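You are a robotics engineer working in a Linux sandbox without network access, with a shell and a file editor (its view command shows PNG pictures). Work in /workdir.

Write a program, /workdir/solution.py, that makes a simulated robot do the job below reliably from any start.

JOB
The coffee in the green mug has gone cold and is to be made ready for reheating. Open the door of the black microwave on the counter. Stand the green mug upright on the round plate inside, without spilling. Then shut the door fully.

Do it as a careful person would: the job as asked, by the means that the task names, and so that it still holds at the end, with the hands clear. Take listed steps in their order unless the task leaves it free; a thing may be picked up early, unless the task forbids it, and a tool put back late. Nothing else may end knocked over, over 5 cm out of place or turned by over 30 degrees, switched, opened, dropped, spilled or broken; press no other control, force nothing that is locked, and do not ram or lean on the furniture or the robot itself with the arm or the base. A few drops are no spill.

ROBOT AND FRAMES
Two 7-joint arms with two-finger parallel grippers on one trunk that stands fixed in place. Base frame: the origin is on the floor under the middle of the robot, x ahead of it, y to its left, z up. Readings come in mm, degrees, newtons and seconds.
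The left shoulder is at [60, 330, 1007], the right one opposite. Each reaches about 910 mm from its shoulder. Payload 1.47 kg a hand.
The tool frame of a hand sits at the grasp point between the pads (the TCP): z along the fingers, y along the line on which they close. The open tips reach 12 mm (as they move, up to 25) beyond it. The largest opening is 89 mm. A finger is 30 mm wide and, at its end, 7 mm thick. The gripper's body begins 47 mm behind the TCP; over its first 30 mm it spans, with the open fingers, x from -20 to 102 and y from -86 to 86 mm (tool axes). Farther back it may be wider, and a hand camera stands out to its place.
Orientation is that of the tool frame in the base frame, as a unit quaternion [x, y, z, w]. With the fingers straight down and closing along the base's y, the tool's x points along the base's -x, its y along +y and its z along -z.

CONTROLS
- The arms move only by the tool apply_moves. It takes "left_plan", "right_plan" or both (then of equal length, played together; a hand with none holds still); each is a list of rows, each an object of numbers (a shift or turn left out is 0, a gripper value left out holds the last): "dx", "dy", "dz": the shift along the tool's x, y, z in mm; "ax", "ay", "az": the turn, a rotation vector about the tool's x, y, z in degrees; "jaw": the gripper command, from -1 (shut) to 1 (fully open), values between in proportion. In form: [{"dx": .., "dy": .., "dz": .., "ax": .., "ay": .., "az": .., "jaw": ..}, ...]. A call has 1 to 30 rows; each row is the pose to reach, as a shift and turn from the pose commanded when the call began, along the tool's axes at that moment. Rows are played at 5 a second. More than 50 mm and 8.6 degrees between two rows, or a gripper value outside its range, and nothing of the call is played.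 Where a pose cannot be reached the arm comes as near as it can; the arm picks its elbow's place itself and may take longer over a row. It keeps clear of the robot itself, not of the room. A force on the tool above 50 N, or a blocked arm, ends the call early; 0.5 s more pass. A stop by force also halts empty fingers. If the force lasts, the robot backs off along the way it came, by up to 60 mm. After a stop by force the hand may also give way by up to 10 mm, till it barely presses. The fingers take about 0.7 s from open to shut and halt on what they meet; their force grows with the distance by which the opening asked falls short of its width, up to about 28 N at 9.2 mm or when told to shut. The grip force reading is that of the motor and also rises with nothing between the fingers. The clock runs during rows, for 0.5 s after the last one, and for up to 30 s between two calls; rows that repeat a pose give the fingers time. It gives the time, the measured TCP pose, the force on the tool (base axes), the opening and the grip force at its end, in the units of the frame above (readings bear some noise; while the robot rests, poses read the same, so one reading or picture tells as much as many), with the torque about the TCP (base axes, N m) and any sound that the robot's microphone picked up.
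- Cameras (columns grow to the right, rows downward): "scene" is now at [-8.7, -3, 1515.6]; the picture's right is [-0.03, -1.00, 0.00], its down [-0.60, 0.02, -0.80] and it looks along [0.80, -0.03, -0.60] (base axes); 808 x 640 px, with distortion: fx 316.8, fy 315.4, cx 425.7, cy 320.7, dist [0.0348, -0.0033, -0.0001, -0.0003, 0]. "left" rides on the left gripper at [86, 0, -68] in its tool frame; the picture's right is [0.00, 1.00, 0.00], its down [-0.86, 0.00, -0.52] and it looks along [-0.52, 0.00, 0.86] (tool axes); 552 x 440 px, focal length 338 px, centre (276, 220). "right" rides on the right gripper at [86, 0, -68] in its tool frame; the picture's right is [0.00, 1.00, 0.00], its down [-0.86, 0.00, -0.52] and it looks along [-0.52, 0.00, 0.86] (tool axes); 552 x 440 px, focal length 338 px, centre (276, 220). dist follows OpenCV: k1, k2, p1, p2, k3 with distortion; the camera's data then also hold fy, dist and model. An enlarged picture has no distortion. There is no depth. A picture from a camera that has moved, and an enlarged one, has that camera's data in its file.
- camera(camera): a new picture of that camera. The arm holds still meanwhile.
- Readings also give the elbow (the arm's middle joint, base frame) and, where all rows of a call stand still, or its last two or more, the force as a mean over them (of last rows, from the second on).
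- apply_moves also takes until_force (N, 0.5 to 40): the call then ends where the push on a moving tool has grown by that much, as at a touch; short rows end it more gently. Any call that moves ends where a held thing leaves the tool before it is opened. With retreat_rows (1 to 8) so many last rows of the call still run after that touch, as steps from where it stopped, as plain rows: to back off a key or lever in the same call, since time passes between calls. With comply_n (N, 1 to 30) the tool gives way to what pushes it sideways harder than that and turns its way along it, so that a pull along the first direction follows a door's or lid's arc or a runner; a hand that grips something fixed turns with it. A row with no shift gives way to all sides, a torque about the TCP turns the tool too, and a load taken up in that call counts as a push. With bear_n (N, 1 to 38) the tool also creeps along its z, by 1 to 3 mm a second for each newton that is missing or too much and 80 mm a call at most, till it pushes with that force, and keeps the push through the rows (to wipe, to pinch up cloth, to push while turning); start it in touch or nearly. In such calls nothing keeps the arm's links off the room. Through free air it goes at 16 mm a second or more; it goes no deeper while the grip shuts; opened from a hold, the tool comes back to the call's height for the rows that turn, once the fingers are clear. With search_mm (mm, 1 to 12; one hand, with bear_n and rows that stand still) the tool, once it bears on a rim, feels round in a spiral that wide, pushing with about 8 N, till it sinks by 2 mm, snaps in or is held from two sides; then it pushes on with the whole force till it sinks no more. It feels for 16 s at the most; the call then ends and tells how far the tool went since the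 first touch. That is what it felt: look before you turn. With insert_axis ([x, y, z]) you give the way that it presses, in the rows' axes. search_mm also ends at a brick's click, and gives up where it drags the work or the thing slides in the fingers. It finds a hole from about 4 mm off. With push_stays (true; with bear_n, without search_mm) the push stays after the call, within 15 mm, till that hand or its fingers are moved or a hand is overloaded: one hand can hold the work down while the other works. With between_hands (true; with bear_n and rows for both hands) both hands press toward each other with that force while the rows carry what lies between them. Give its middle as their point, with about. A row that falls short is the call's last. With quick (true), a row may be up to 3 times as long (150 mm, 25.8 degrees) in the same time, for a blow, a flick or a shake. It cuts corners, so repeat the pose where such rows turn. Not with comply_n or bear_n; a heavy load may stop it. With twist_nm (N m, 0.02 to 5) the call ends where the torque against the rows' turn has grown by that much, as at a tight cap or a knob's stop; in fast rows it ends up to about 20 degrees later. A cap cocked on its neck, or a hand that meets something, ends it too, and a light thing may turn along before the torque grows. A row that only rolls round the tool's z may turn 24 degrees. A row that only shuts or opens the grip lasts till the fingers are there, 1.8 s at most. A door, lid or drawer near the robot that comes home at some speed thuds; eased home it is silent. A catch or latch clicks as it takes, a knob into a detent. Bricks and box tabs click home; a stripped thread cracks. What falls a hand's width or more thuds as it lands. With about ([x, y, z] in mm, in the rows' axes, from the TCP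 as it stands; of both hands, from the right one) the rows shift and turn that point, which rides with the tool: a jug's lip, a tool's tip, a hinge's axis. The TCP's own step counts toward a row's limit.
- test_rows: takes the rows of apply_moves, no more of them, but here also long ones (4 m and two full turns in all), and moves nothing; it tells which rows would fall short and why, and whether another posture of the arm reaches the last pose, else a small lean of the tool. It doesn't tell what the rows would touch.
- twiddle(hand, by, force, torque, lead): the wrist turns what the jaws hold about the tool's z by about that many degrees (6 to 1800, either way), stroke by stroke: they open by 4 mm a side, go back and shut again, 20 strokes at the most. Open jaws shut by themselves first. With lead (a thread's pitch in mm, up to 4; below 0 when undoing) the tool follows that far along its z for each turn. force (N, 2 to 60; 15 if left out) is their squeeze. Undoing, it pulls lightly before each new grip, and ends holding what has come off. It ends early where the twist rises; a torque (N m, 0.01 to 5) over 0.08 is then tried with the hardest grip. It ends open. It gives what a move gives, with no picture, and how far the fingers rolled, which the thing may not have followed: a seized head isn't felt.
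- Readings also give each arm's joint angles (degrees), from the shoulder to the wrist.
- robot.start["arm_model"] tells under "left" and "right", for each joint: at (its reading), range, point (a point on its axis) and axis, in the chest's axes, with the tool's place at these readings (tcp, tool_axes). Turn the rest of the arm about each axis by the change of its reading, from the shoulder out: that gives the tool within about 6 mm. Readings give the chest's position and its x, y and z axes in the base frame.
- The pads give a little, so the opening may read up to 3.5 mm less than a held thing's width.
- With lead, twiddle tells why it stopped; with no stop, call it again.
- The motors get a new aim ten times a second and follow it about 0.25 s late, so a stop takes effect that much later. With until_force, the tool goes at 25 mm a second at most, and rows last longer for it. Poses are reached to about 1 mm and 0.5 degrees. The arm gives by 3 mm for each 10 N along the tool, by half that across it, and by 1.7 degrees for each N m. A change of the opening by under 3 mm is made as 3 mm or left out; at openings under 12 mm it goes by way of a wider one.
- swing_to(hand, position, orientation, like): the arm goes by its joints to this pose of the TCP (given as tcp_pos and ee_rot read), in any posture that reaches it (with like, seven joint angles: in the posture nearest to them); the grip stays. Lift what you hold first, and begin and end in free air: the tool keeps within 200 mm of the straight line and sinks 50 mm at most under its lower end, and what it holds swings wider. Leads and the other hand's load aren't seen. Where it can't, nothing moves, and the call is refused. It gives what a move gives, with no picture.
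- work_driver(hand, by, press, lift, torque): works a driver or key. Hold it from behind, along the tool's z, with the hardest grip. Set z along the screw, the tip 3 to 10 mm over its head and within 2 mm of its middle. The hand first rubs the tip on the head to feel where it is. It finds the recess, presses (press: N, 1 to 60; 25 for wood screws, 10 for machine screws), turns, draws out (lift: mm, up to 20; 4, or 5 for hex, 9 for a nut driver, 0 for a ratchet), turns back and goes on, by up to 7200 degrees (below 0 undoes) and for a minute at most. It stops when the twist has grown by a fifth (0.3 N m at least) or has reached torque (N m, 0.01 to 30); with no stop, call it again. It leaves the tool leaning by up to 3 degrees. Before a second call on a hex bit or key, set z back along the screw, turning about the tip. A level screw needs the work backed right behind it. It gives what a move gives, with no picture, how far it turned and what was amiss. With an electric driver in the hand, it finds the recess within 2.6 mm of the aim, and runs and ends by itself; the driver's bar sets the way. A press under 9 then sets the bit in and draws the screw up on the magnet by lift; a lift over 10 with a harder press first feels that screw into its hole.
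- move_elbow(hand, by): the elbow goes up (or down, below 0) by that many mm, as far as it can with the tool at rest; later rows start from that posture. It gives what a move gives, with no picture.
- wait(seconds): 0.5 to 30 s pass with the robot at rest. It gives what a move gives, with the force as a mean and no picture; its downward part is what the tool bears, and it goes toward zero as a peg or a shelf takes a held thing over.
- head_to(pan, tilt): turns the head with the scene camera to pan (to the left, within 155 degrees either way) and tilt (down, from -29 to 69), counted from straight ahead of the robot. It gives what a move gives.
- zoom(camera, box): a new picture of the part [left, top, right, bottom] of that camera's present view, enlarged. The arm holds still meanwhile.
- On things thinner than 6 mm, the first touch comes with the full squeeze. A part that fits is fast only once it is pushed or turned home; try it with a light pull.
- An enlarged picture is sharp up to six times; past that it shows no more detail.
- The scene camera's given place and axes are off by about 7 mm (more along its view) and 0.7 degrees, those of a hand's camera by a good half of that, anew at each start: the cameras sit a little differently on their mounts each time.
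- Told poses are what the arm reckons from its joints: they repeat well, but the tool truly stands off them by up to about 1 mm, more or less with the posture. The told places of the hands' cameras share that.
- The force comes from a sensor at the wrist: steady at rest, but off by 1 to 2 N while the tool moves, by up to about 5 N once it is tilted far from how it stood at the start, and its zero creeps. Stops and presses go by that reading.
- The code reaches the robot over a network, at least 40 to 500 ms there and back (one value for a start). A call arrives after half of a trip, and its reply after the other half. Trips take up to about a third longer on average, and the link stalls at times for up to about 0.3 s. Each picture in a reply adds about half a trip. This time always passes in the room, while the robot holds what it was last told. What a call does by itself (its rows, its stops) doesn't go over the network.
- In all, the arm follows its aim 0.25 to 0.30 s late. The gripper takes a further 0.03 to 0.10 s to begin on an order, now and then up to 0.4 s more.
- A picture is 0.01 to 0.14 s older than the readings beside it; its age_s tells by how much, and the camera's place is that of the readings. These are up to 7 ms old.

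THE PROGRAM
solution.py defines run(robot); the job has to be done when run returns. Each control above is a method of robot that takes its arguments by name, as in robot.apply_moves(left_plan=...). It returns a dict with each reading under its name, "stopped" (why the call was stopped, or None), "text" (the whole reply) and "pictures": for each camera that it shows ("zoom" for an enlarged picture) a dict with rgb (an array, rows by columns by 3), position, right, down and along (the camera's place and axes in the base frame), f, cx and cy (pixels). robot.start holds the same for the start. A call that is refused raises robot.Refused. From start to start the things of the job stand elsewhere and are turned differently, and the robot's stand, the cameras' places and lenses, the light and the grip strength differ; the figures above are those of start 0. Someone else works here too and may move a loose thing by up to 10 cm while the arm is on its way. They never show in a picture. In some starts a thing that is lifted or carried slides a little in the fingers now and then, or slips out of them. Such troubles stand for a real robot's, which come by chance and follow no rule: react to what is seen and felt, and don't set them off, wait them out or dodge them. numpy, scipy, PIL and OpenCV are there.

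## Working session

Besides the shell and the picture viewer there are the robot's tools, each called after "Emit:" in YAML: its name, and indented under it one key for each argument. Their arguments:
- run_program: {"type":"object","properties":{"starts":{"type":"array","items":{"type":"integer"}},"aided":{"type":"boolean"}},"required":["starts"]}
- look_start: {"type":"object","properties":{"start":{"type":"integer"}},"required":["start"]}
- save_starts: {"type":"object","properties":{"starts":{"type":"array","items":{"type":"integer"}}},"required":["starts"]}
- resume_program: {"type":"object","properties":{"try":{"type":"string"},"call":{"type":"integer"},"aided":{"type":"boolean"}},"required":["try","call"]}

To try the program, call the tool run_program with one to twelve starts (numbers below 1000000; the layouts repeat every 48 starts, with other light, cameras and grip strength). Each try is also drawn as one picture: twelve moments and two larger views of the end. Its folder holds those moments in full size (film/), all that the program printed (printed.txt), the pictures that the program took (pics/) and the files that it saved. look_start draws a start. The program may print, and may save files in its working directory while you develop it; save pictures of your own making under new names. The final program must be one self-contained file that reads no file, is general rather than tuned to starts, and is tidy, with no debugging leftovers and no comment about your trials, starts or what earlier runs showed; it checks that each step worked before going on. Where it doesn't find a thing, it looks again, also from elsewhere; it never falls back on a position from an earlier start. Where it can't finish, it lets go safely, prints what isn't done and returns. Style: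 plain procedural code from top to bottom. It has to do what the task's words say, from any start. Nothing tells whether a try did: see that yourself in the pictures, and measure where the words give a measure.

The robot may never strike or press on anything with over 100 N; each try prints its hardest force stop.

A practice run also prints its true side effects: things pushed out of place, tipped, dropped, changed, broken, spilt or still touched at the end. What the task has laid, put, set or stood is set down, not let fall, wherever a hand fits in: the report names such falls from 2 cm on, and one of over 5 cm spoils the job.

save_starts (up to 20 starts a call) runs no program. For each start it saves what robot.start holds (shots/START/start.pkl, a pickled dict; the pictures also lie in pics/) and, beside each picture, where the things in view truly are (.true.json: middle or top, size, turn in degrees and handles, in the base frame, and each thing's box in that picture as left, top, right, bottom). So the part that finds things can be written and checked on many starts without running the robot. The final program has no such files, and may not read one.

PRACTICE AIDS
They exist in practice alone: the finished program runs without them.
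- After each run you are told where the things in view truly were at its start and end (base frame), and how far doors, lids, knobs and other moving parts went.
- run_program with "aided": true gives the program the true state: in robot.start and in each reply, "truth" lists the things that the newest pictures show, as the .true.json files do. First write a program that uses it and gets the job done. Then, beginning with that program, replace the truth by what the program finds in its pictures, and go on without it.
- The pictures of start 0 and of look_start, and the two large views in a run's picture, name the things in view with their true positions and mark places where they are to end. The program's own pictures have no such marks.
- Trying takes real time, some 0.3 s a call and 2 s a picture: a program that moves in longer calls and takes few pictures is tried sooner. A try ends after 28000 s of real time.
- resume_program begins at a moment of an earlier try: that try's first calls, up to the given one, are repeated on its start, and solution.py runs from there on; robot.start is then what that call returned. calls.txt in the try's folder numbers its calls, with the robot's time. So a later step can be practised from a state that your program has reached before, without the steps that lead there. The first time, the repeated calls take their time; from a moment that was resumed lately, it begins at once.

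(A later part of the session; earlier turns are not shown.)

View /workdir/dev/m1.png

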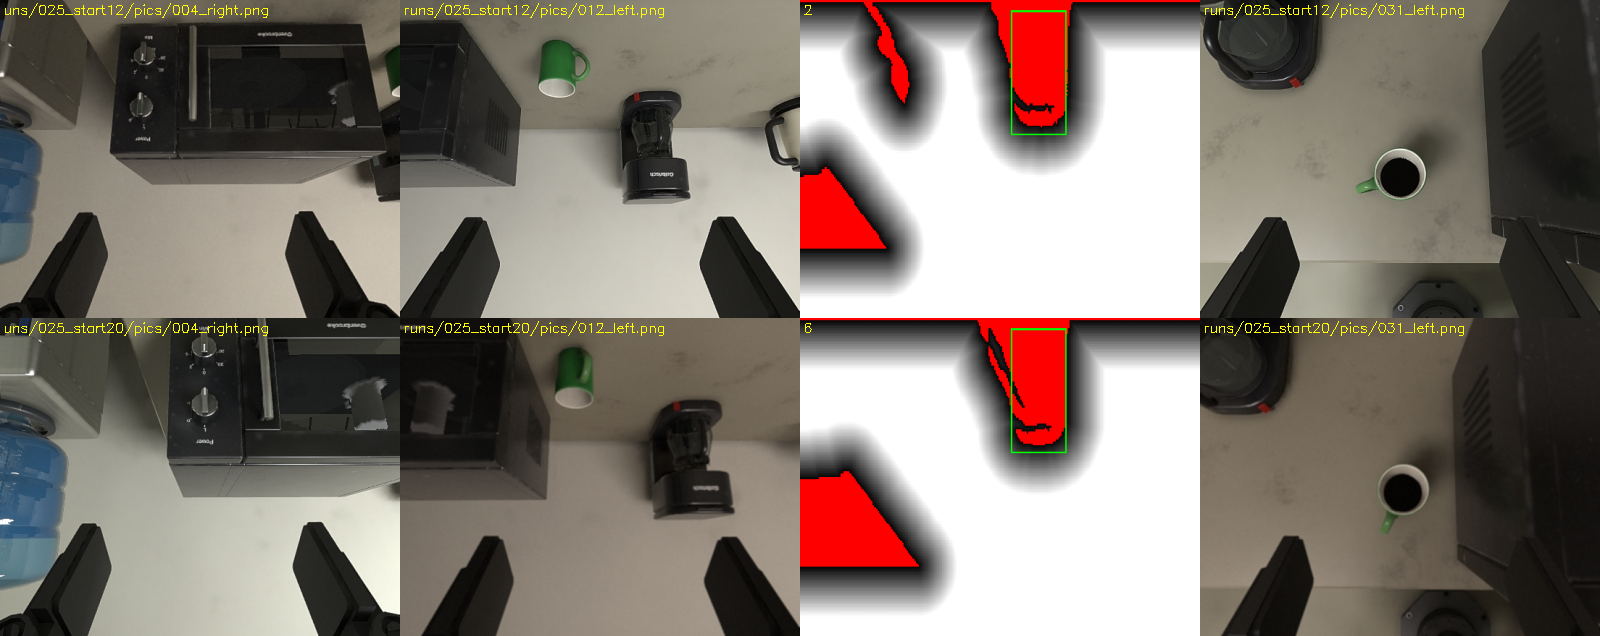

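```bash
cd /workdir; ls; ls dev; wc -l dev/p*.py; cat dev/p1_head.py dev/p2_move.py
```

```text
__pycache__
dev
pics
runs
shots
solution.py
start0
base.py
build.sh
cam.py
data.py
e1.py
e2.py
e3.py
e4.py
e5.py
e6.py
good
grid.py
held.py
iktest.py
kin.py
m1.png
m2.png
mont.py
old
p1_head.py
p2_move.py
p3_aided.py
p3a_fit.py
p3b_see.py
p4_plan.py
p5_main.py
p6_dev.py
plan2.py
plantest.py
rarm.py
rarm2.py
rarm3.py
rarm4.py
rarm5.py
rarm6.py
t1.py
t2.py
t3.py
t4.py
t5.py
t6.py
t7.py
t8.py
t9.py
table.py
v0.py
  166 dev/p1_head.py
   93 dev/p2_move.py
   76 dev/p3_aided.py
  217 dev/p3a_fit.py
  120 dev/p3b_see.py
  219 dev/p4_plan.py
  309 dev/p5_main.py
   50 dev/p6_dev.py
   27 dev/plan2.py
   38 dev/plantest.py
 1315 total
"""Put the green mug into the microwave and shut the door.

The open door would stand between the mug and the oven, so the left hand first
stands the mug on top of the microwave, handle turned away. The right hand then
opens the door, takes the mug down onto the plate and shuts the door.

Lengths are in mm, angles in degrees. A hand pose is [x, y, z, heading, pitch],
with the jaws always closing level. The mug's pose is [x, y, z, heading of its
handle] at the middle of its foot. The oven's pose is [x, y, z, heading] at the
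point of the counter under the door's hinge; its x points in, its y to the left.
"""
import cv2
import numpy as np
from scipy import ndimage, optimize
from scipy.spatial.transform import Rotation

# The mug.
MUG_RADIUS, MUG_HEIGHT, MUG_REACH = 39.0, 95.0, 77.0
MOUTH_RADIUS, COFFEE_RADIUS, COFFEE_LEVEL, HANDLE_RADIUS = 38.3, 34.5, 31.5, 5.0
HANDLE_BENDS = np.array([(41, 0, 72), (44, 0, 79), (53.5, 0, 81), (61.5, 0, 77.5), (69, 0, 69), (72.5, 0, 57.5),
                         (71, 0, 46), (66, 0, 36), (60, 0, 27), (53, 0, 20), (45, 0, 16.5), (40, 0, 12)])
HANDLE_LINE = np.linspace(HANDLE_BENDS[:-1], HANDLE_BENDS[1:], 3, endpoint=False).reshape(-1, 3)

# The microwave, in its own frame.
OVEN_DEPTH, OVEN_WIDTH, OVEN_FOOT, OVEN_TOP = 351.0, 452.0, 13.0, 270.0
DOOR_WIDTH, DOOR_THICKNESS = 345.0, 30.0
BAR_X, BAR_Y, BAR_LOW, BAR_HIGH, BAR_RADIUS = -38.0, -317.0, 55.0, 227.0, 6.5
CAVITY_LEFT, CAVITY_RIGHT, CAVITY_FLOOR, CAVITY_ROOF = -23.0, -339.0, 37.0, 245.0
PLATE, PLATE_RADIUS, PLATE_RIM = np.array([179.0, -181.0, 52.0]), 98.0, 56.0
OVEN_CORNERS = np.array([(x, y, z) for x in (1.5, OVEN_DEPTH) for y in (-OVEN_WIDTH, 0) for z in (OVEN_FOOT, OVEN_TOP - 1)])

# The counter's height, and its front edge in the oven's frame.
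COUNTER_HEIGHT, COUNTER_EDGE = 900.0, -55.0

# How far a camera's mount may be off: shifts and turns in its own axes.
HEAD_MOUNT, HAND_MOUNT, CHECKED_MOUNT = (np.array([s, s, 1.6 * s, t, t, t]) for s, t in ((5, 0.5), (3, 0.25), (0.7, 0.25)))

# The outline of the open fingers as their own camera sees it, in tool axes.
FINGER_EDGES = np.array([[(15, 51.7, 0), (15, 51.7, 11.7)], [(15, 51.7, 11.7), (15, 47, 11.7)],
                         [(13, 44.4, 12), (-12, 44.4, 12)], [(-14.6, 44.4, 9), (-14.6, 44.4, -12)]])
FINGER_EDGES = np.vstack([FINGER_EDGES * [1, -1, 1], FINGER_EDGES[:, ::-1]])

# The open hand as capsules in tool axes: two ends and a radius.
HAND_CAPSULES = [((86, 0, -82), (98, 0, -88), 19), ((82, 0, -98), (35, 0, -128), 8), ((0, 0, -150), (0, 0, -200), 43)]
for side in (-1, 1):
    HAND_CAPSULES += [((4, 28 * side, -72), (0, 16 * side, -135), 31),
                      ((0, 58 * side, -42), (0, 78 * side, -73), 13),
                      ((0, 54 * side, -6), (0, 54 * side, -32), 7),
                      ((11, 48 * side, 8), (11, 49 * side, -32), 4.5),
                      ((-11, 48 * side, 8), (-11, 49 * side, -32), 4.5)]

# Balls that cover the mug in its own frame, and a box round the robot's trunk and head.
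MUG_BALLS = np.array([[0.0, 0.0, 48.0, MUG_RADIUS], [60.0, 0.0, 55.0, 17.0]])
TRUNK = (-100, -70, 0), (0, 70, 1560)

# The level grip with a finger through the handle: the handle's angle from the fingers, their pitch, their height over the foot.
HOOK_ANGLE, HOOK_PITCH, HOOK_HEIGHT = 97.0, 8.0, 50.0
OVEN_PITCH = 3.0        # a flatter hand, whose camera passes under the cavity's roof

# Where the head looks, and poses in the oven's frame from which the left hand views the oven and the counter.
HEAD_PANS = 5, 30, -20
OVEN_LOOKS = (-130, 230, 370, -45, 15), (-150, 280, 390, -42, 15), (-110, 260, 360, -52, 15)
COUNTER_LOOKS = (-130, 230, 380, 0, 25), (-130, 480, 380, 0, 25), (-130, 180, 400, -45, 10)

# Where on the oven the mug may change hands: x, y and the hands' heading.
TOP_PLACES = (95, -90, 15), (90, -70, 10), (82, -55, 5), (82, -55, 0)

# Gates: the postures, in free air, from which the arms begin their work with a level or a steep hand.
LEFT_LEVEL, LEFT_STEEP = np.array([-140.0, 43, 125, 122, -144, -15, 109]), np.array([-150.0, 50, 148, 112, -33, 72, 14])
RIGHT_STEEP = np.array([83.0, -53, -28, 87, -46, 133, -119])
LEFT_UPRIGHT = np.array([-120.0, 3, 100, 62, 0, 100, -60])  # lets the upper arm twist round on its way to the gates

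# The pose by which the right hand goes from steep to level, and heights of its elbow that keep the joints off their limits.
RIGHT_HALFWAY = np.array([450.0, -300.0, 1290.0, 20.0, 45.0])
ELBOW_HALFWAY, ELBOW_AT_OVEN = 1100.0, 1185.0

UP = np.array([0.0, 0.0, 1.0, 0.0, 0.0])
STAND_OFF = 100.0       # from where a hand comes straight at the mug
CARRY_HEIGHT = 30.0     # of the mug's foot over what it crosses
SKIM_HEIGHT = 6.0       # the same while it is held by its wall alone
DOOR_OPEN = 86.0
BAR_GRIP = BAR_HIGH - 22   # the height at which the fingers hold the bar
OVER_DOOR = OVEN_TOP + 38  # the height at which the fingers cross the door
STIFFNESS = 4.5         # of the arm, N per mm across the tool

# The map of the counter, in the oven's frame.
MAP_ORIGIN, MAP_CELL, MAP_SHAPE, CLUTTER_HEIGHT = np.array([-200.0, -100.0]), 5.0, (160, 260), 330.0

FELL_SHORT = "the arm fell short"


class Failed(Exception):
    """A step that could not be done."""


# ---------------------------------------------------------------- geometry

def first(options):
    return next((option for option in options if option is not None), None)


def wrap(angle):
    return (angle + 180.0) % 360.0 - 180.0


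def turn_z(angle):
    c, s = np.cos(np.radians(angle)), np.sin(np.radians(angle))
    return np.array([[c, -s, 0.0], [s, c, 0.0], [0.0, 0.0, 1.0]])


def to_base(frame, points):
    """Points given in the frame of the oven or the mug, in base axes."""
    return np.asarray(points, float) @ turn_z(frame[3]).T + frame[:3]


def to_frame(frame, points):
    return (np.asarray(points, float) - frame[:3]) @ turn_z(frame[3])


def door_frame(oven, angle):
    return oven - [0, 0, 0, angle]


def oven_pose(job, x, y, z, heading, pitch):
    return np.r_[to_base(job["oven"], (x, y, z)), job["oven"][3] + heading, pitch]


def carried(mug, grip, pose):
    """The pose of the mug, taken with that grip, once the hand has gone to the other pose."""
    return np.r_[to_base(pose, to_frame(grip, mug[:3])), mug[3] + pose[3] - grip[3]]


def tool_axes(pose):
    c, s = np.cos(np.radians(pose[4])), np.sin(np.radians(pose[4]))
    return turn_z(pose[3]) @ np.array([[s, 0.0, c], [0.0, -1.0, 0.0], [c, 0.0, -s]])


def pose_of(position, axes):
    heading = np.degrees(np.arctan2(axes[0, 1], -axes[1, 1]))
    return np.r_[position, heading, np.degrees(np.arctan2(-axes[2, 2], axes[:, 2] @ turn_z(heading)[:, 0]))]


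def backed_off(pose, distance):
    return pose - np.r_[distance * tool_axes(pose)[:, 2], 0, 0]


def steps(start, waypoints, step, turn):
    """Poses along straight legs, at most so many mm and degrees apart."""
    poses = []
    for end in waypoints:
        change = end - start
        count = int(np.ceil(max(np.linalg.norm(change[:3]) / step, np.linalg.norm(change[3:]) / turn, 1)))
        poses += [start + change * k / count for k in range(1, count + 1)]
        start = end
    return poses


def capsule_balls(a, b, radius):
    a, b = np.array(a, float), np.array(b, float)
    count = 2 + int(np.linalg.norm(b - a) / max(radius, 12))
    return np.column_stack([np.linspace(a, b, count), np.full(count, radius)])


HAND_BALLS = np.vstack([capsule_balls(*capsule) for capsule in HAND_CAPSULES])


# ---------------------------------------------------------------- moving

def note(job, reply):
    """Take in the readings of a reply. A hand's heading is kept free of jumps."""
    job["now"].update(reply)
    for hand in ("left", "right"):
        pose = pose_of(job["now"][hand + "_tcp_pos"], hand_axes(job, hand))
        before = job["pose"].get(hand, pose)[3]
        pose[3] = before + wrap(pose[3] - before)
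        job["pose"][hand] = pose
    return reply


def joints_of(job, hand):
    return np.array(job["now"][hand + "_joint angles"])


def hand_axes(job, hand):
    return Rotation.from_quat(job["now"][hand + "_ee_rot"]).as_matrix()


def hand_points(job, hand, points):
    """Points given in tool axes, in base axes."""
    return points @ hand_axes(job, hand).T + job["pose"][hand][:3]


def opening(job, hand):
    return job["now"][hand + "_grip_width"]


def force(job, hand):
    return np.array(job["now"][hand + "_ft_force"])


def plan_of(job, hand, poses):
    """The rows that lead the hand from where it is through the poses."""
    axes, rows = hand_axes(job, hand), []
    for pose in poses:
        shift = axes.T @ (pose[:3] - job["pose"][hand][:3])
        spin = Rotation.from_matrix(axes.T @ tool_axes(pose)).as_rotvec(degrees=True)
        rows.append(dict(zip(("dx", "dy", "dz", "ax", "ay", "az"), np.r_[shift, spin].tolist())))
    return {hand + "_plan": rows}


def move(job, hand, waypoints, step=40.0, turn=8.0, **options):
    """Move along straight legs. Returns why the move was stopped, or None."""
    poses = steps(job["pose"][hand], waypoints, step, turn)
    while poses:
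        batch = []
        while poses and len(batch) < 30 and abs(poses[0][3] - job["pose"][hand][3]) < 160:
            batch.append(poses.pop(0))
        reply = note(job, job["robot"].apply_moves(**plan_of(job, hand, batch), **options))
        if reply["stopped"]:
            return reply["stopped"]
        miss = job["pose"][hand] - batch[-1]
        if np.linalg.norm(miss[:3]) > 15 or np.abs(miss[3:]).max() > 5:
            return FELL_SHORT
    return None


def travel(job, hand, waypoints, step=40.0, turn=8.0):
    """A move through free air, which nothing may stop."""
    stopped = move(job, hand, waypoints, step, turn)
    if stopped:
        raise Failed(f"the {hand} hand did not get through ({stopped})")


def set_jaws(job, hand, command):
    """Open or shut the fingers. Returns their opening."""
    note(job, job["robot"].apply_moves(**{hand + "_plan": [{"jaw": command}]}))
    return opening(job, hand)


def swing(job, hand, gate):
    """From one pose in free air, bring the arm into the posture of a gate."""
    tcp, axes, _, _ = arm_forward(job, hand, gate)
    orientation = Rotation.from_matrix(axes).as_quat()
    for attempt in range(3):
        if np.abs(joints_of(job, hand) - gate).max() < (20 if attempt else 4):
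            break
        reply = note(job, job["robot"].swing_to(hand=hand, position=tcp.tolist(), orientation=orientation.tolist(), like=gate.tolist()))
        if reply["stopped"]:
            raise Failed(f"the {hand} arm did not reach its posture ({reply['stopped']})")
    job["pose"][hand][3] = wrap(job["pose"][hand][3])


def settle_elbow(job, height=ELBOW_AT_OVEN):
    """With the right hand at rest, bring its elbow to that height."""
    by = height - job["now"]["right_elbow"][2]
    if abs(by) > 15:
        note(job, job["robot"].move_elbow(hand="right", by=by))
```

```bash
cd /workdir; cat dev/p3a_fit.py dev/p3b_see.py
```

```text
# ---------------------------------------------------------------- pictures

def ramp(values, low, high):
    return np.clip((values - low) / (high - low), 0, 1)


def plain_view(picture):
    """A picture without distortion, as maps of how bright, dark, green and colourful it is, with its camera's data."""
    rgb, f, cx, cy = np.asarray(picture["rgb"]), picture["f"], picture["cx"], picture["cy"]
    if picture.get("dist") is not None:
        lens, plain = (np.array([[f, 0, cx], [0, fy, cy], [0, 0, 1.0]]) for fy in (picture.get("fy", f), f))
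        rgb = cv2.undistort(rgb, lens, np.array(picture["dist"], float), None, plain)
    rgb = cv2.GaussianBlur(rgb.astype(np.float32), (0, 0), 0.8)
    colours = rgb[::4, ::4].reshape(-1, 3)
    white = np.median(colours[colours.min(axis=1) >= np.percentile(colours.min(axis=1), 70)], axis=0) + 1
    red, green, blue = np.moveaxis(rgb / white, 2, 0)
    most, least = np.max([red, green, blue], axis=0), np.min([red, green, blue], axis=0)
    return {"grey": (red + green + blue) / 3, "dark": 1 - ramp(most, 0.2, 0.4), "colour": (most - least) / (most + 0.15),
            "green": ramp((green - np.maximum(0.75 * red + 0.25 * blue, blue)) / (green + 0.15), 0.07, 0.25), "free": np.ones_like(most),
            "position": np.array(picture["position"], float), "f": f, "centre": np.array([cx, cy]), "size": np.array(rgb.shape[1::-1]),
            "axes": np.array([picture["right"], picture["down"], picture["along"]], float)}


def corrected(view, error):
    """The view with its camera shifted and turned by the error of its mount, given in the camera's axes."""
    turn = Rotation.from_rotvec(error[3:], degrees=True).as_matrix()
    return {**view, "position": view["position"] + error[:3] @ view["axes"], "axes": turn.T @ view["axes"]}


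def project(view, points):
    local = (np.asarray(points) - view["position"]) @ view["axes"].T
    return view["centre"] + view["f"] * local[..., :2] / np.maximum(local[..., 2:], 1)


def rays(view, pixels):
    directions = np.column_stack([(pixels - view["centre"]) / view["f"], np.ones(len(pixels))]) @ view["axes"]
    return directions / np.linalg.norm(directions, axis=1, keepdims=True)


def sample(image, pixels):
    return ndimage.map_coordinates(image, [pixels[..., 1], pixels[..., 0]], order=1, mode="nearest")


def box_corners(low, high):
    return np.array(np.meshgrid(*zip(low, high)), float).reshape(3, -1).T


def cover(view, points):
    """Mark the part of the picture that a solid with these corners hides."""
    cv2.fillConvexPoly(view["free"], cv2.convexHull(np.clip(project(view, points), -9000, 9000).astype(np.int32)), 0)


def frame_of(view, middle, half):
    """The corners of the part of the picture that reaches so far round a point."""
    corners = project(view, middle + half * np.vstack([view["axes"][:2], -view["axes"][:2]]))
    return np.clip([corners.min(axis=0), corners.max(axis=0)], 0, view["size"] - 1)


# ---------------------------------------------------------------- fitting dark outlines

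def outline_of(view, frame, corners):
    """The edges, clockwise in this view, that make the outline of a solid with these corners in that frame."""
    ring = cv2.convexHull(project(view, to_base(frame, corners)).astype(np.float32), returnPoints=False).ravel()
    return corners[np.column_stack([ring, np.roll(ring, -1)])]


def edge_points(edges):
    """Pixels along each edge, and the outward direction at each."""
    start, run = edges[..., :1, :], edges[..., 1:, :] - edges[..., :1, :]
    outward = run[..., ::-1] * [1, -1] / (np.linalg.norm(run, axis=-1, keepdims=True) + 1e-6)
    return np.broadcast_arrays(start + run * np.linspace(0.08, 0.92, 24)[:, None], outward)


def rise(image, points, outward, width):
    return sample(image, points + width * outward) - sample(image, points - width * outward)


def fit_outline(view, edges_of, spread):
    """The changes, of about that spread, that lay edges on a dark thing's outline; and the share of them that is found."""
    changes = np.zeros(len(spread))
    for reach in (28, 18, 10, 6, 3, 3):
        points, outward = (part.reshape(-1, 2) for part in edge_points(edges_of(changes)))
        shifts = np.arange(-reach, reach, 0.25)
        probes = points[:, None] + shifts[:, None] * outward[:, None]
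        strength = rise(view["grey"], probes, outward[:, None], 1.5) * (sample(view["grey"], probes - 4 * outward[:, None]) < 0.5)
        marks, misses = probes[np.arange(len(probes)), strength.argmax(axis=1)], shifts[strength.argmax(axis=1)]
        weights = ramp(strength.max(axis=1), 0.04, 0.15)
        changes = optimize.least_squares(
            lambda c: np.r_[weights * ((edge_points(edges_of(c))[0].reshape(-1, 2) - marks) * outward).sum(axis=1) / 2, c / spread],
            changes, x_scale=spread, loss="cauchy", f_scale=max(reach / 8, 1), max_nfev=15).x
    return changes, np.mean(weights * (np.abs(misses) < 2))


def fit_mount(view, edges, mount):
    """The error of a camera's mount, by edges whose true place is known; None if they are not there."""
    error, found = fit_outline(view, lambda c: project(corrected(view, c), edges), mount)
    return error if found > 0.5 else None


def oven_edges(view, oven):
    """The shut oven's outline, without the upright edge that the bar and the dials break."""
    edges = outline_of(view, oven, OVEN_CORNERS)
    return edges[(edges[:, :, :2] != OVEN_CORNERS[0, :2]).any(axis=(1, 2))]


def oven_guesses(view):
    """For some headings, the place on the counter at which the oven's outline best parts dark from bright."""
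    image, guesses = cv2.GaussianBlur(view["dark"], (0, 0), 4), []
    places = np.stack(np.meshgrid(np.arange(400, 900, 12), np.arange(-450, 600, 12), [COUNTER_HEIGHT]), axis=-1).reshape(-1, 3)
    edges = outline_of(view, np.array([600, -50, COUNTER_HEIGHT, 0]), OVEN_CORNERS)
    for heading in (-18, -12, -6, 0, 6, 12, 18):
        points, outward = edge_points(project(view, places[:, None, None] + edges @ turn_z(heading).T))
        guesses.append(np.r_[places[rise(image, points[:, :, ::3], outward[:, :, ::3], 6).mean(axis=(1, 2)).argmin()], heading])
    return guesses


def fit_oven(view, guesses, mount):
    """The oven's pose, near one of the guesses, for a camera whose mount is off by about so much; None if it is not there."""
    best, most = None, 0.55
    for guess in guesses:
        edges = oven_edges(view, guess)
        changes, found = fit_outline(view, lambda c: project(corrected(view, c[4:]), to_base(guess + c[:4], edges)),
                                     np.r_[30, 30, 0.1, 4, mount])
        if found > most:
            best, most = guess + changes[:4], found
    return best


def fit_door(view, oven, angles):
    """Of these angles, the one at which the door's dark lower edge and its bright bar match best; None if they match at none."""
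    lower = np.array([[(1.5, -300, OVEN_FOOT), (1.5, -120, OVEN_FOOT)]])
    left = np.array([[(BAR_X, BAR_Y - BAR_RADIUS, BAR_HIGH - 90), (BAR_X, BAR_Y - BAR_RADIUS, BAR_HIGH)]])
    bar = np.vstack([left, left[:, ::-1] + [0, 2 * BAR_RADIUS, 0]]) + np.arange(-8, 8.1)[:, None, None, None] * [0, 1, 0]
    scores = []
    for angle in angles:
        edge, sides = (rise(view["grey"], *edge_points(project(view, to_base(door_frame(oven, angle), edges))), width).mean(axis=(-1, -2)).max()
                       for edges, width in ((lower, 1.5), (bar, 4)))
        scores.append(max(edge, 0) * np.clip(sides, 0, 0.1))
    best = int(np.argmax(scores))
    return angles[best] if scores[best] > 0.003 and 0 < best < len(angles) - 1 else None


# ---------------------------------------------------------------- fitting the mug

def mug_evidence(view, middle, half, count):
    """About so many rays round a point, with their spacing there and how green, dark and unhidden each looks."""
    low, high = frame_of(view, middle, half)
    spacing = max(np.sqrt((high - low).prod() / count), 1.0)
    pixels = np.stack(np.meshgrid(*(np.arange(a, b + 1, spacing) for a, b in zip(low, high))), axis=-1).reshape(-1, 2)
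    green, dark, free = (sample(cv2.GaussianBlur(view[name], (0, 0), spacing / 2), pixels) for name in ("green", "dark", "free"))
    return {"eye": view["position"], "rays": rays(view, pixels), "soft": spacing * np.linalg.norm(middle - view["position"]) / view["f"],
            "green": green, "dark": dark * (1 - green), "free": np.maximum(free, green)}


def mug_parts(evidence, mug, handle=True):
    """For each ray, how much it would show of the mug's green glaze, of its white inside and of the coffee."""
    eye, directions, soft = to_frame(mug, evidence["eye"]), evidence["rays"] @ turn_z(mug[3]), evidence["soft"]
    slope = directions[:, :2] / np.minimum(directions[:, 2:], -1e-3)

    def inside(radius, height):
        return ramp(radius - np.hypot(*(eye[:2, None] + slope.T * (height - eye[2]))), -soft, soft)

    nearest = eye[2] - slope @ eye[:2] / np.maximum((slope ** 2).sum(axis=1), 1e-9)
    glaze, mouth = inside(MUG_RADIUS, np.clip(nearest, 4, MUG_HEIGHT - 2)), inside(MOUTH_RADIUS, MUG_HEIGHT - 0.5)
    coffee = np.minimum(inside(COFFEE_RADIUS, COFFEE_LEVEL), inside(COFFEE_RADIUS, MUG_HEIGHT))
    if handle:
        line = HANDLE_LINE - eye
        misses = np.sqrt(np.abs(((line ** 2).sum(axis=1) - (directions @ line.T) ** 2).min(axis=1)))
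        glaze = np.maximum(glaze, ramp(HANDLE_RADIUS - misses, -soft, soft))
    return np.maximum(glaze - mouth, 0), np.maximum(mouth - coffee, 0), coffee


def mug_score(evidence, mug, handle=True):
    glaze, white, coffee = mug_parts(evidence, mug, handle)
    green, dark = evidence["green"], evidence["dark"]
    return evidence["free"] @ (glaze * (2 * green - 0.6) + coffee * (2 * dark - 1) - 2 * white * (green + dark))


def mug_misfit(evidence, mug):
    glaze, white, coffee = mug_parts(evidence, mug)
    return np.r_[evidence["free"] * (glaze - evidence["green"]), evidence["free"] * (white + coffee) * (coffee - evidence["dark"])]


def fit_mug(view, guess, reach):
    """The pose of the upright mug within reach of the guess and at about its height; None if it is not there."""
    evidence = mug_evidence(view, guess[:3] + 50 * UP[:3], reach + 85, 2500)
    shifts = np.arange(-reach, reach + 1, 10)
    mug = max((guess + [x, y, 0, 0] for x in shifts for y in shifts), key=lambda pose: mug_score(evidence, pose, False))
    evidence, turns = mug_evidence(view, mug[:3] + 50 * UP[:3], 95, 6000), np.arange(-180, 180, 5)
    for _ in range(2):
        change = optimize.least_squares(lambda c: np.r_[mug_misfit(evidence, mug + c), mug[2] + c[2] - guess[2]], np.zeros(4), max_nfev=12).x
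        scores = np.array([mug_score(evidence, np.r_[mug[:3] + change[:3], guess[3] + turn]) for turn in turns])
        # Where the body hides the handle many headings match alike; the one nearest the guess is kept.
        mug = np.r_[mug[:3] + change[:3], guess[3] + turns[np.argmax(scores - np.abs(turns) / 45)]]
    mug += optimize.least_squares(lambda c: np.r_[mug_misfit(evidence, mug + c), mug[2] + c[2] - guess[2], c[3] / 10], np.zeros(4), max_nfev=12).x
    glaze, white, coffee = (part * evidence["free"] for part in mug_parts(evidence, mug))
    coloured, plain = glaze @ evidence["green"] + coffee @ evidence["dark"], white @ (1 - evidence["green"] - evidence["dark"])
    if coloured < max(0.6 * (glaze + coffee).sum(), 150) or plain < max(0.7 * white.sum(), 30):
        return None
    return np.r_[mug[:3], wrap(mug[3])]


def mug_guesses(view, oven):
    """Places on the counter or on the oven at which a green patch of the picture could be the mug, the largest first."""
    _, _, patches, middles = cv2.connectedComponentsWithStats((view["green"] > 0.6).astype(np.uint8))
    guesses = []
    for k in 1 + np.argsort(-patches[1:, cv2.CC_STAT_AREA])[:12]:
        ray = rays(view, middles[k][None])[0]
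        for level, (low, high) in ((0, ((-110, -40), (480, 1100))), (OVEN_TOP, ((-40, -OVEN_WIDTH - 40), (OVEN_DEPTH + 40, 40)))):
            distance = (oven[2] + level + 45 - view["position"][2]) / min(ray[2], -1e-3)
            place = view["position"] + distance * ray - 45 * UP[:3]
            area, local = patches[k, cv2.CC_STAT_AREA] * (distance / view["f"]) ** 2, to_frame(oven, place)[:2]
            if distance > 0 and 600 < area < 20000 and (low < local).all() and (local < high).all():
                guesses.append(np.r_[place, np.degrees(np.arctan2(-ray[1], -ray[0]))])
    return guesses


# ---------------------------------------------------------------- seeing

def look(job, camera, box=None):
    """A new view, whole or enlarged, with the camera's known error taken out and the fingers marked as hiding things."""
    robot = job["robot"]
    picture = robot.camera(camera=camera)["pictures"][camera] if box is None else robot.zoom(camera=camera, box=box)["pictures"]["zoom"]
    view = corrected(plain_view(picture), job["mount"][camera])
    if camera != "scene":
        half = opening(job, camera) / 2
        finger = np.vstack([box_corners((-17, half - 2, -20), (17, half + 10, 15)), box_corners((-17, half - 2, -45), (17, half + 30, -25))])
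        for mirror in (-1, 1):
            cover(view, hand_points(job, camera, finger * [1, mirror, 1]))
    return view


def head_view(job, pan):
    note(job, job["robot"].head_to(pan=pan, tilt=38))
    return look(job, "scene")


def head_zoom(job, view, middle, half):
    return look(job, "scene", frame_of(view, middle, half).round().astype(int).ravel().tolist())


def left_views(job, poses):
    """The left hand's view from each of these poses that it can reach; after each it is back at its gate."""
    for pose in poses:
        swing(job, "left", LEFT_STEEP)
        gate = job["pose"]["left"]
        if rehearse(job, "left", joints_of(job, "left"), gate, [pose], 25) is not None:
            travel(job, "left", [pose])
            view = look(job, "left")
            travel(job, "left", [gate])
            yield view


def check_camera(job, hand):
    """Measure how the hand's camera sits on its mount, by the outline of the open fingers against the wall."""
    start = job["pose"][hand]
    for pitch in (135, 143):
        travel(job, hand, [np.r_[start[:4], pitch]])
        error = fit_mount(look(job, hand), hand_points(job, hand, FINGER_EDGES), HAND_MOUNT)
        if error is not None:
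            job["mount"][hand] = error
            break
    travel(job, hand, [start])


def map_clutter(job, view):
    """For each cell of the counter, the distance to the nearest one that a dark or colourful thing other than the job's hides."""
    cover(view, to_base(job["oven"], box_corners((-60, -OVEN_WIDTH - 30, 0), (OVEN_DEPTH + 60, 35, OVEN_TOP + 20))))
    for hand in ("left", "right"):
        cover(view, hand_points(job, hand, box_corners((-60, -105, -260), (125, 105, 35))))
    things = ((view["dark"] > 0.5) | (view["colour"] > 0.4)) & (view["free"] > 0)
    things = ndimage.binary_opening(things & ~ndimage.binary_dilation(view["green"] > 0.6, iterations=10), iterations=2)
    cells = np.moveaxis(np.indices(MAP_SHAPE), 0, -1) * MAP_CELL + MAP_ORIGIN
    taken = sample(things.astype(float), project(view, to_base(job["oven"], np.dstack([cells, np.zeros(MAP_SHAPE)])))) > 0.5
    taken &= cells[..., 0] > COUNTER_EDGE + 25
    taken[-1] = True
    return ndimage.distance_transform_edt(~taken) * MAP_CELL


def survey(job):
    """Find the oven with the head and measure it from near by with the left hand. That also shows the error of the head's camera."""
    for pan in HEAD_PANS:
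        view = head_view(job, pan)
        oven = fit_oven(view, oven_guesses(view), HEAD_MOUNT)
        if oven is not None:
            close = head_zoom(job, view, to_base(oven, (80, -220, 140)), 370)
            oven = fit_oven(close, [oven], HEAD_MOUNT)
        if oven is not None:
            break
    else:
        raise Failed("the microwave was not found")
    job["oven"] = oven
    job["clutter"] = map_clutter(job, view)
    oven = first(fit_oven(near, [oven], CHECKED_MOUNT) for near in left_views(job, [oven_pose(job, *pose) for pose in OVEN_LOOKS]))
    if oven is None:
        raise Failed("the microwave could not be measured")
    job["oven"] = oven
    error = fit_mount(close, to_base(oven, oven_edges(close, oven)), HEAD_MOUNT)
    if error is not None:
        job["mount"]["scene"] = error
    job["clutter"] = map_clutter(job, head_view(job, HEAD_PANS[0]))


def spot_mug(job):
    """The mug's pose as the head sees it or, failing that, as the left hand sees it from over the counter; or None."""
    for pan in HEAD_PANS:
        view = head_view(job, pan)
        mug = first(fit_mug(head_zoom(job, view, guess[:3] + 50 * UP[:3], 190), guess, 30) for guess in mug_guesses(view, job["oven"]))
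        if mug is not None:
            return mug
    views = left_views(job, [oven_pose(job, *pose) for pose in COUNTER_LOOKS])
    return first(fit_mug(view, guess, 40) for view in views for guess in mug_guesses(view, job["oven"]))


def find_mug(job):
    """The mug's pose. On the counter it is also seen from above, where its body cannot hide the handle."""
    mug = spot_mug(job)
    if mug is None:
        raise Failed("the mug was not found standing")
    poses = [] if on_oven(job, mug) else [np.r_[mug[:3] + [-back, 0, 360], 0, pitch] for back, pitch in ((70, 50), (150, 40))]
    seen = first(fit_mug(view, mug, 110) for view in left_views(job, poses))
    return mug if seen is None else seen


def see_mug(job, hand, guess):
    """The mug's pose as the hand sees it, even if it has been moved; or None."""
    return fit_mug(look(job, hand), guess, 10 if holds_mug(job, hand) else 110)


def see_door(job, angle):
    """The door's angle as the right hand sees it from over the bar, or None. The first sight of the shut door sets the zero."""
    seen = fit_door(look(job, "right"), job["oven"], angle + np.arange(-20, 20, 0.1))
    if seen is not None and seen < 2.5:
        seen -= job.setdefault("door zero", seen)
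    return seen
```

```bash
cd /workdir; cat dev/p4_plan.py
```

```text
# ---------------------------------------------------------------- planning

def arm_forward(job, hand, joints):
    """The TCP, the tool's axes, and a point and an axis for each joint."""
    model = job["now"]["arm_model"][hand]
    turn, shift = np.array(job["now"]["chest axes"]).T, np.array(job["now"]["chest position"])
    axes, points = np.array(model["axis"]), np.array(model["point"])
    spins = Rotation.from_rotvec(axes * (joints - model["at"])[:, None], degrees=True).as_matrix()
    for k in range(7):
        point = turn @ points[k] + shift
        axes[k], turn = turn @ axes[k], turn @ spins[k]
        points[k], shift = point, point - turn @ points[k]
    return turn @ model["tcp"] + shift, turn @ np.array(model["tool_axes"]).T, points, axes


def gate_pose(job, hand, gate):
    return pose_of(*arm_forward(job, hand, gate)[:2])


def arm_follow(job, hand, joints, pose):
    """The joints and the links' balls after a short step to a pose, by the least joint motion; None if out of reach."""
    goal, before = tool_axes(pose), joints
    low, high = np.array(job["now"]["arm_model"][hand]["range"]).T
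    for _ in range(8):
        tcp, turn, points, axes = arm_forward(job, hand, joints)
        error = np.r_[(pose[:3] - tcp) / 1000, Rotation.from_matrix(goal @ turn.T).as_rotvec()]
        if np.abs(error).max() < 0.002:
            break
        jacobian = np.vstack([np.cross(axes, tcp - points).T / 1000, axes.T])
        eased = jacobian * np.clip((np.minimum(joints - low, high - joints) - 3) / 12, 0.05, 1) ** 2
        joints = joints + np.degrees(eased.T @ np.linalg.solve(jacobian @ eased.T + 1e-5 * np.eye(6), error))
    else:
        return None
    shoulder, elbow, wrist, knuckle = points[0], points[3], points[5], tcp - 247 * turn[:, 2]
    if min((joints - low).min(), (high - joints).min()) < 2 or np.abs(joints - before).max() > 30 \
            or np.linalg.norm(wrist - shoulder) > 635:
        return None
    bend = wrist + axes[4] * ((elbow - wrist) @ axes[4]) * 0.6
    links = [(shoulder, elbow, 70), (elbow, bend, 65), (bend, wrist, 55), (wrist, knuckle, 50),
             (wrist - 30 * axes[5], wrist + 30 * axes[5], 50)]
    return joints, np.vstack([capsule_balls(*link) for link in links])


def within_reach(job, hand, pose):
    """A quick test of the wrist's distance from the shoulder."""
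    shoulder = np.array(job["now"]["chest position"]) + job["now"]["arm_model"][hand]["point"][0]
    x, y, z = (pose[:3] - shoulder) @ tool_axes(pose)
    return np.hypot(np.hypot(x, y) - 76, z - 247) < 630


def box_distance(points, low, high):
    beyond = np.maximum(np.array(low) - points, points - np.array(high))
    return np.linalg.norm(np.maximum(beyond, 0), axis=1) + np.minimum(beyond.max(axis=1), 0)


def clutter_distance(job, points):
    """The distance to the other things that stand on the counter."""
    local = to_frame(job["oven"], points)
    cells = (local[:, :2] - MAP_ORIGIN) / MAP_CELL
    level = ndimage.map_coordinates(job["clutter"], cells.T, order=1, mode="nearest")
    return np.hypot(level, np.maximum(local[:, 2] - CLUTTER_HEIGHT, 0))


def clearance(job, balls, mug=None):
    """The least gap between the balls and the robot's trunk, the counter, the shut oven, the clutter and the mug."""
    local = to_frame(job["oven"], balls[:, :3])
    gaps = [box_distance(balls[:, :3], *TRUNK),
            box_distance(local, (COUNTER_EDGE, -3000, -COUNTER_HEIGHT), (3000, 3000, 0)),
            box_distance(local, (0, -OVEN_WIDTH, 0), (OVEN_DEPTH, 1, OVEN_TOP)),
            box_distance(local, (BAR_X - BAR_RADIUS, -OVEN_WIDTH, 0), (0, BAR_Y + BAR_RADIUS, BAR_HIGH)),
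            clutter_distance(job, balls[:, :3])]
    if mug is not None:
        gaps.append(box_distance(to_frame(mug, balls[:, :3]), (-MUG_RADIUS, -MUG_RADIUS, 0), (MUG_REACH, MUG_RADIUS, MUG_HEIGHT)))
    return (np.min(gaps, axis=0) - balls[:, 3]).min()


def placed(balls, pose):
    """Balls given in tool axes, with the hand at that pose."""
    return np.column_stack([balls[:, :3] @ tool_axes(pose).T + pose[:3], balls[:, 3]])


def rehearse(job, hand, joints, start, waypoints, gap, mug=None, balls=HAND_BALLS):
    """The joints at the end of a path; None if the arm would fall short or come too near to anything."""
    poses = steps(start, waypoints, 35, 8)
    if joints is None or not all(within_reach(job, hand, pose) and clearance(job, placed(balls, pose), mug) >= gap for pose in poses):
        return None
    for pose in poses:
        arm = arm_follow(job, hand, joints, pose)
        if arm is None or clearance(job, arm[1], mug) < 15:
            return None
        joints = arm[0]
    return joints


def route(job, hand, joints, start, goal, mug):
    """Waypoints through free air, with the joints at their end; (None, None) if there are none."""
    low, high = (goal, start) if goal[2] < start[2] else (start, goal)
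    beside = np.r_[low[0] - 100, low[1] + 100, high[2], (low[3:] + high[3:]) / 2]
    for via in ([low + 130 * UP], [low + 50 * UP], [low + 50 * UP, beside], [backed_off(low, 60)]):
        way = (via[::-1] if low is goal else via) + [goal]
        end = rehearse(job, hand, joints, start, way, 8, mug)
        if end is not None:
            return way, end
    return None, None


def grip_pose(mug, heading, pitch, height):
    """The pose that has the mug's wall between the pads, with the palm just clear of it."""
    short = np.interp(pitch, [8, 15, 25, 45, 60], [2, 5, 6, 4, 0])
    return np.r_[mug[:3] + turn_z(heading) @ [-short, 0, height], heading, pitch]


def is_hook(grip):
    return grip[4] < HOOK_PITCH + 5


def grip_fits(mug, grip, spare=0):
    """Whether the handle lies where the grip needs it: round a finger of a level hand, else clear of the hand."""
    off = abs(wrap(mug[3] - grip[3]))
    if is_hook(grip):
        return abs(off - HOOK_ANGLE) <= 5 + spare
    return off <= 47 + spare or (grip[4] >= 55 and off >= 135 - spare)


def hook_grips(mug, pitch=HOOK_PITCH):
    """The level grips with one finger through the handle."""
    headings = [wrap(mug[3] - side * (HOOK_ANGLE + more)) for more in (0, 4, -4) for side in (1, -1)]
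    return [grip_pose(mug, heading, pitch, HOOK_HEIGHT) for heading in headings if abs(heading) <= 125]


def wall_grips(job, mug):
    """The grips by the wall alone that have room, the best first."""
    options = []
    for pitch in (18, 25, 35, 45, 55, 70, 85):
        for heading in wrap(mug[3] + np.array([0, 180])[:, None] + [-45, -35, -24, -12, 0, 12, 24, 35, 45]).flat:
            grip = grip_pose(mug, heading, pitch, np.interp(pitch, [18, 25, 45, 60, 85], [58, 65, 69, 68, 63]))
            if abs(heading) <= 125 and grip_fits(mug, grip):
                gap = min(clearance(job, placed(HAND_BALLS, backed_off(grip, back))) for back in (0, 50, STAND_OFF))
                askew = abs(np.sin(np.radians(mug[3] - heading)))
                if gap >= 3:
                    options.append((30 * askew + 0.1 * abs(heading + 15) - 2 * min(gap, 25) + 0.1 * abs(pitch - 45), grip))
    return [grip for _, grip in sorted(options, key=lambda option: option[0])]


def on_oven(job, mug):
    return mug[2] > job["oven"][2] + OVEN_TOP / 2


def top_ways(job, mug, grip):
    """Ways for the hand that carry the mug onto the oven, ending where the right hand can take it."""
    x, y, z = to_frame(job["oven"], grip[:3])
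    way = [grip + CARRY_HEIGHT * UP]
    if not on_oven(job, mug):
        corner = oven_pose(job, min(x, 60), np.clip(y, 120, 200), z + CARRY_HEIGHT, grip[3] / 2, grip[4])
        way += [corner, corner + OVEN_TOP * UP]
        z += OVEN_TOP
    ends = [oven_pose(job, x, y, z, heading, grip[4]) for x, y, heading in TOP_PLACES]
    return [way + [end + CARRY_HEIGHT * UP, end] for end in ends]


def counter_places(job, handles):
    """Poses for the mug on a free spot near the counter's front, before the left shoulder."""
    spots = [to_base(job["oven"], (MUG_RADIUS, y, 0)) for y in range(200, 500, 20)]
    spots = [spot for spot in spots if clutter_distance(job, spot[None])[0] > 130]
    spots.sort(key=lambda spot: abs(spot[1] - 330))
    return [np.r_[spot, handle] for spot in spots[:1] for handle in handles]


def counter_ways(mug, grip, places):
    """Ways for the hand that skim the mug over the counter to these places."""
    ways = []
    for place in places:
        end = grip_pose(np.r_[place[:2], mug[2]], wrap(grip[3] + place[3] - mug[3]), grip[4], grip[2] - mug[2])
        out = np.r_[grip[:3] + (end[:3] - grip[:3]) / 3, grip[3:]]
        if abs(end[3]) <= 130 and np.abs(end - grip).max() > 20:
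            ways.append([pose + SKIM_HEIGHT * UP for pose in (grip, out, end)] + [end])
    return ways


def rehearse_fetch(job, mug, grip, ways):
    """A plan by the first of the ways that the left arm can go from one of its gates and back; or None."""
    ways = [way for way in ways if all(within_reach(job, "left", pose) for pose in way)]
    if not ways:
        return None
    front = backed_off(grip, STAND_OFF)
    load = np.column_stack([(to_base(mug, MUG_BALLS[:, :3]) - grip[:3]) @ tool_axes(grip), MUG_BALLS[:, 3]])
    for gate in (LEFT_LEVEL, LEFT_STEEP) if grip[4] < 40 else (LEFT_STEEP, LEFT_LEVEL):
        start = gate_pose(job, "left", gate)
        coming, joints = route(job, "left", gate, start, front, mug)
        joints = rehearse(job, "left", joints, front, [grip], 3)
        for way in ways:
            behind = backed_off(way[-1], STAND_OFF)
            there = rehearse(job, "left", joints, grip, way, 3, balls=np.vstack([HAND_BALLS, load]))
            there = rehearse(job, "left", there, way[-1], [behind], 3)
            leaving, _ = route(job, "left", there, behind, start, carried(mug, grip, way[-1]))
            if leaving:
                return {"gate": gate, "coming": coming, "grip": grip, "way": way, "leaving": leaving}
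    return None


def plan_lift(job, mug):
    """A plan for the left hand that stands the mug on the oven, with a finger through its handle; or None."""
    return first(rehearse_fetch(job, mug, grip, top_ways(job, mug, grip)) for grip in hook_grips(mug))


def plan_turn(job, mug):
    """A plan for the left hand that turns the mug on the counter, if possible so that it can then be lifted; or None."""
    grips = hook_grips(mug) + wall_grips(job, mug)
    good = [place for place in counter_places(job, (82, -112, 112, -82, 132, -62, 67, -127)) if plan_lift(job, place)]
    return first(rehearse_fetch(job, mug, grip, counter_ways(mug, grip, places))
                 for places in (good[:4], good[4:], counter_places(job, (30, -30, 170, mug[3]))) for grip in grips)


def right_grip(job, mug):
    """The right hand's grip on the mug that stands on the oven, with the wrist beside the open door; or None."""
    grips = [grip for grip in hook_grips(mug, OVEN_PITCH) if -8 <= grip[3] - job["oven"][3] <= 35 and within_reach(job, "right", grip)]
    return grips[0] if grips and on_oven(job, mug) else None
```

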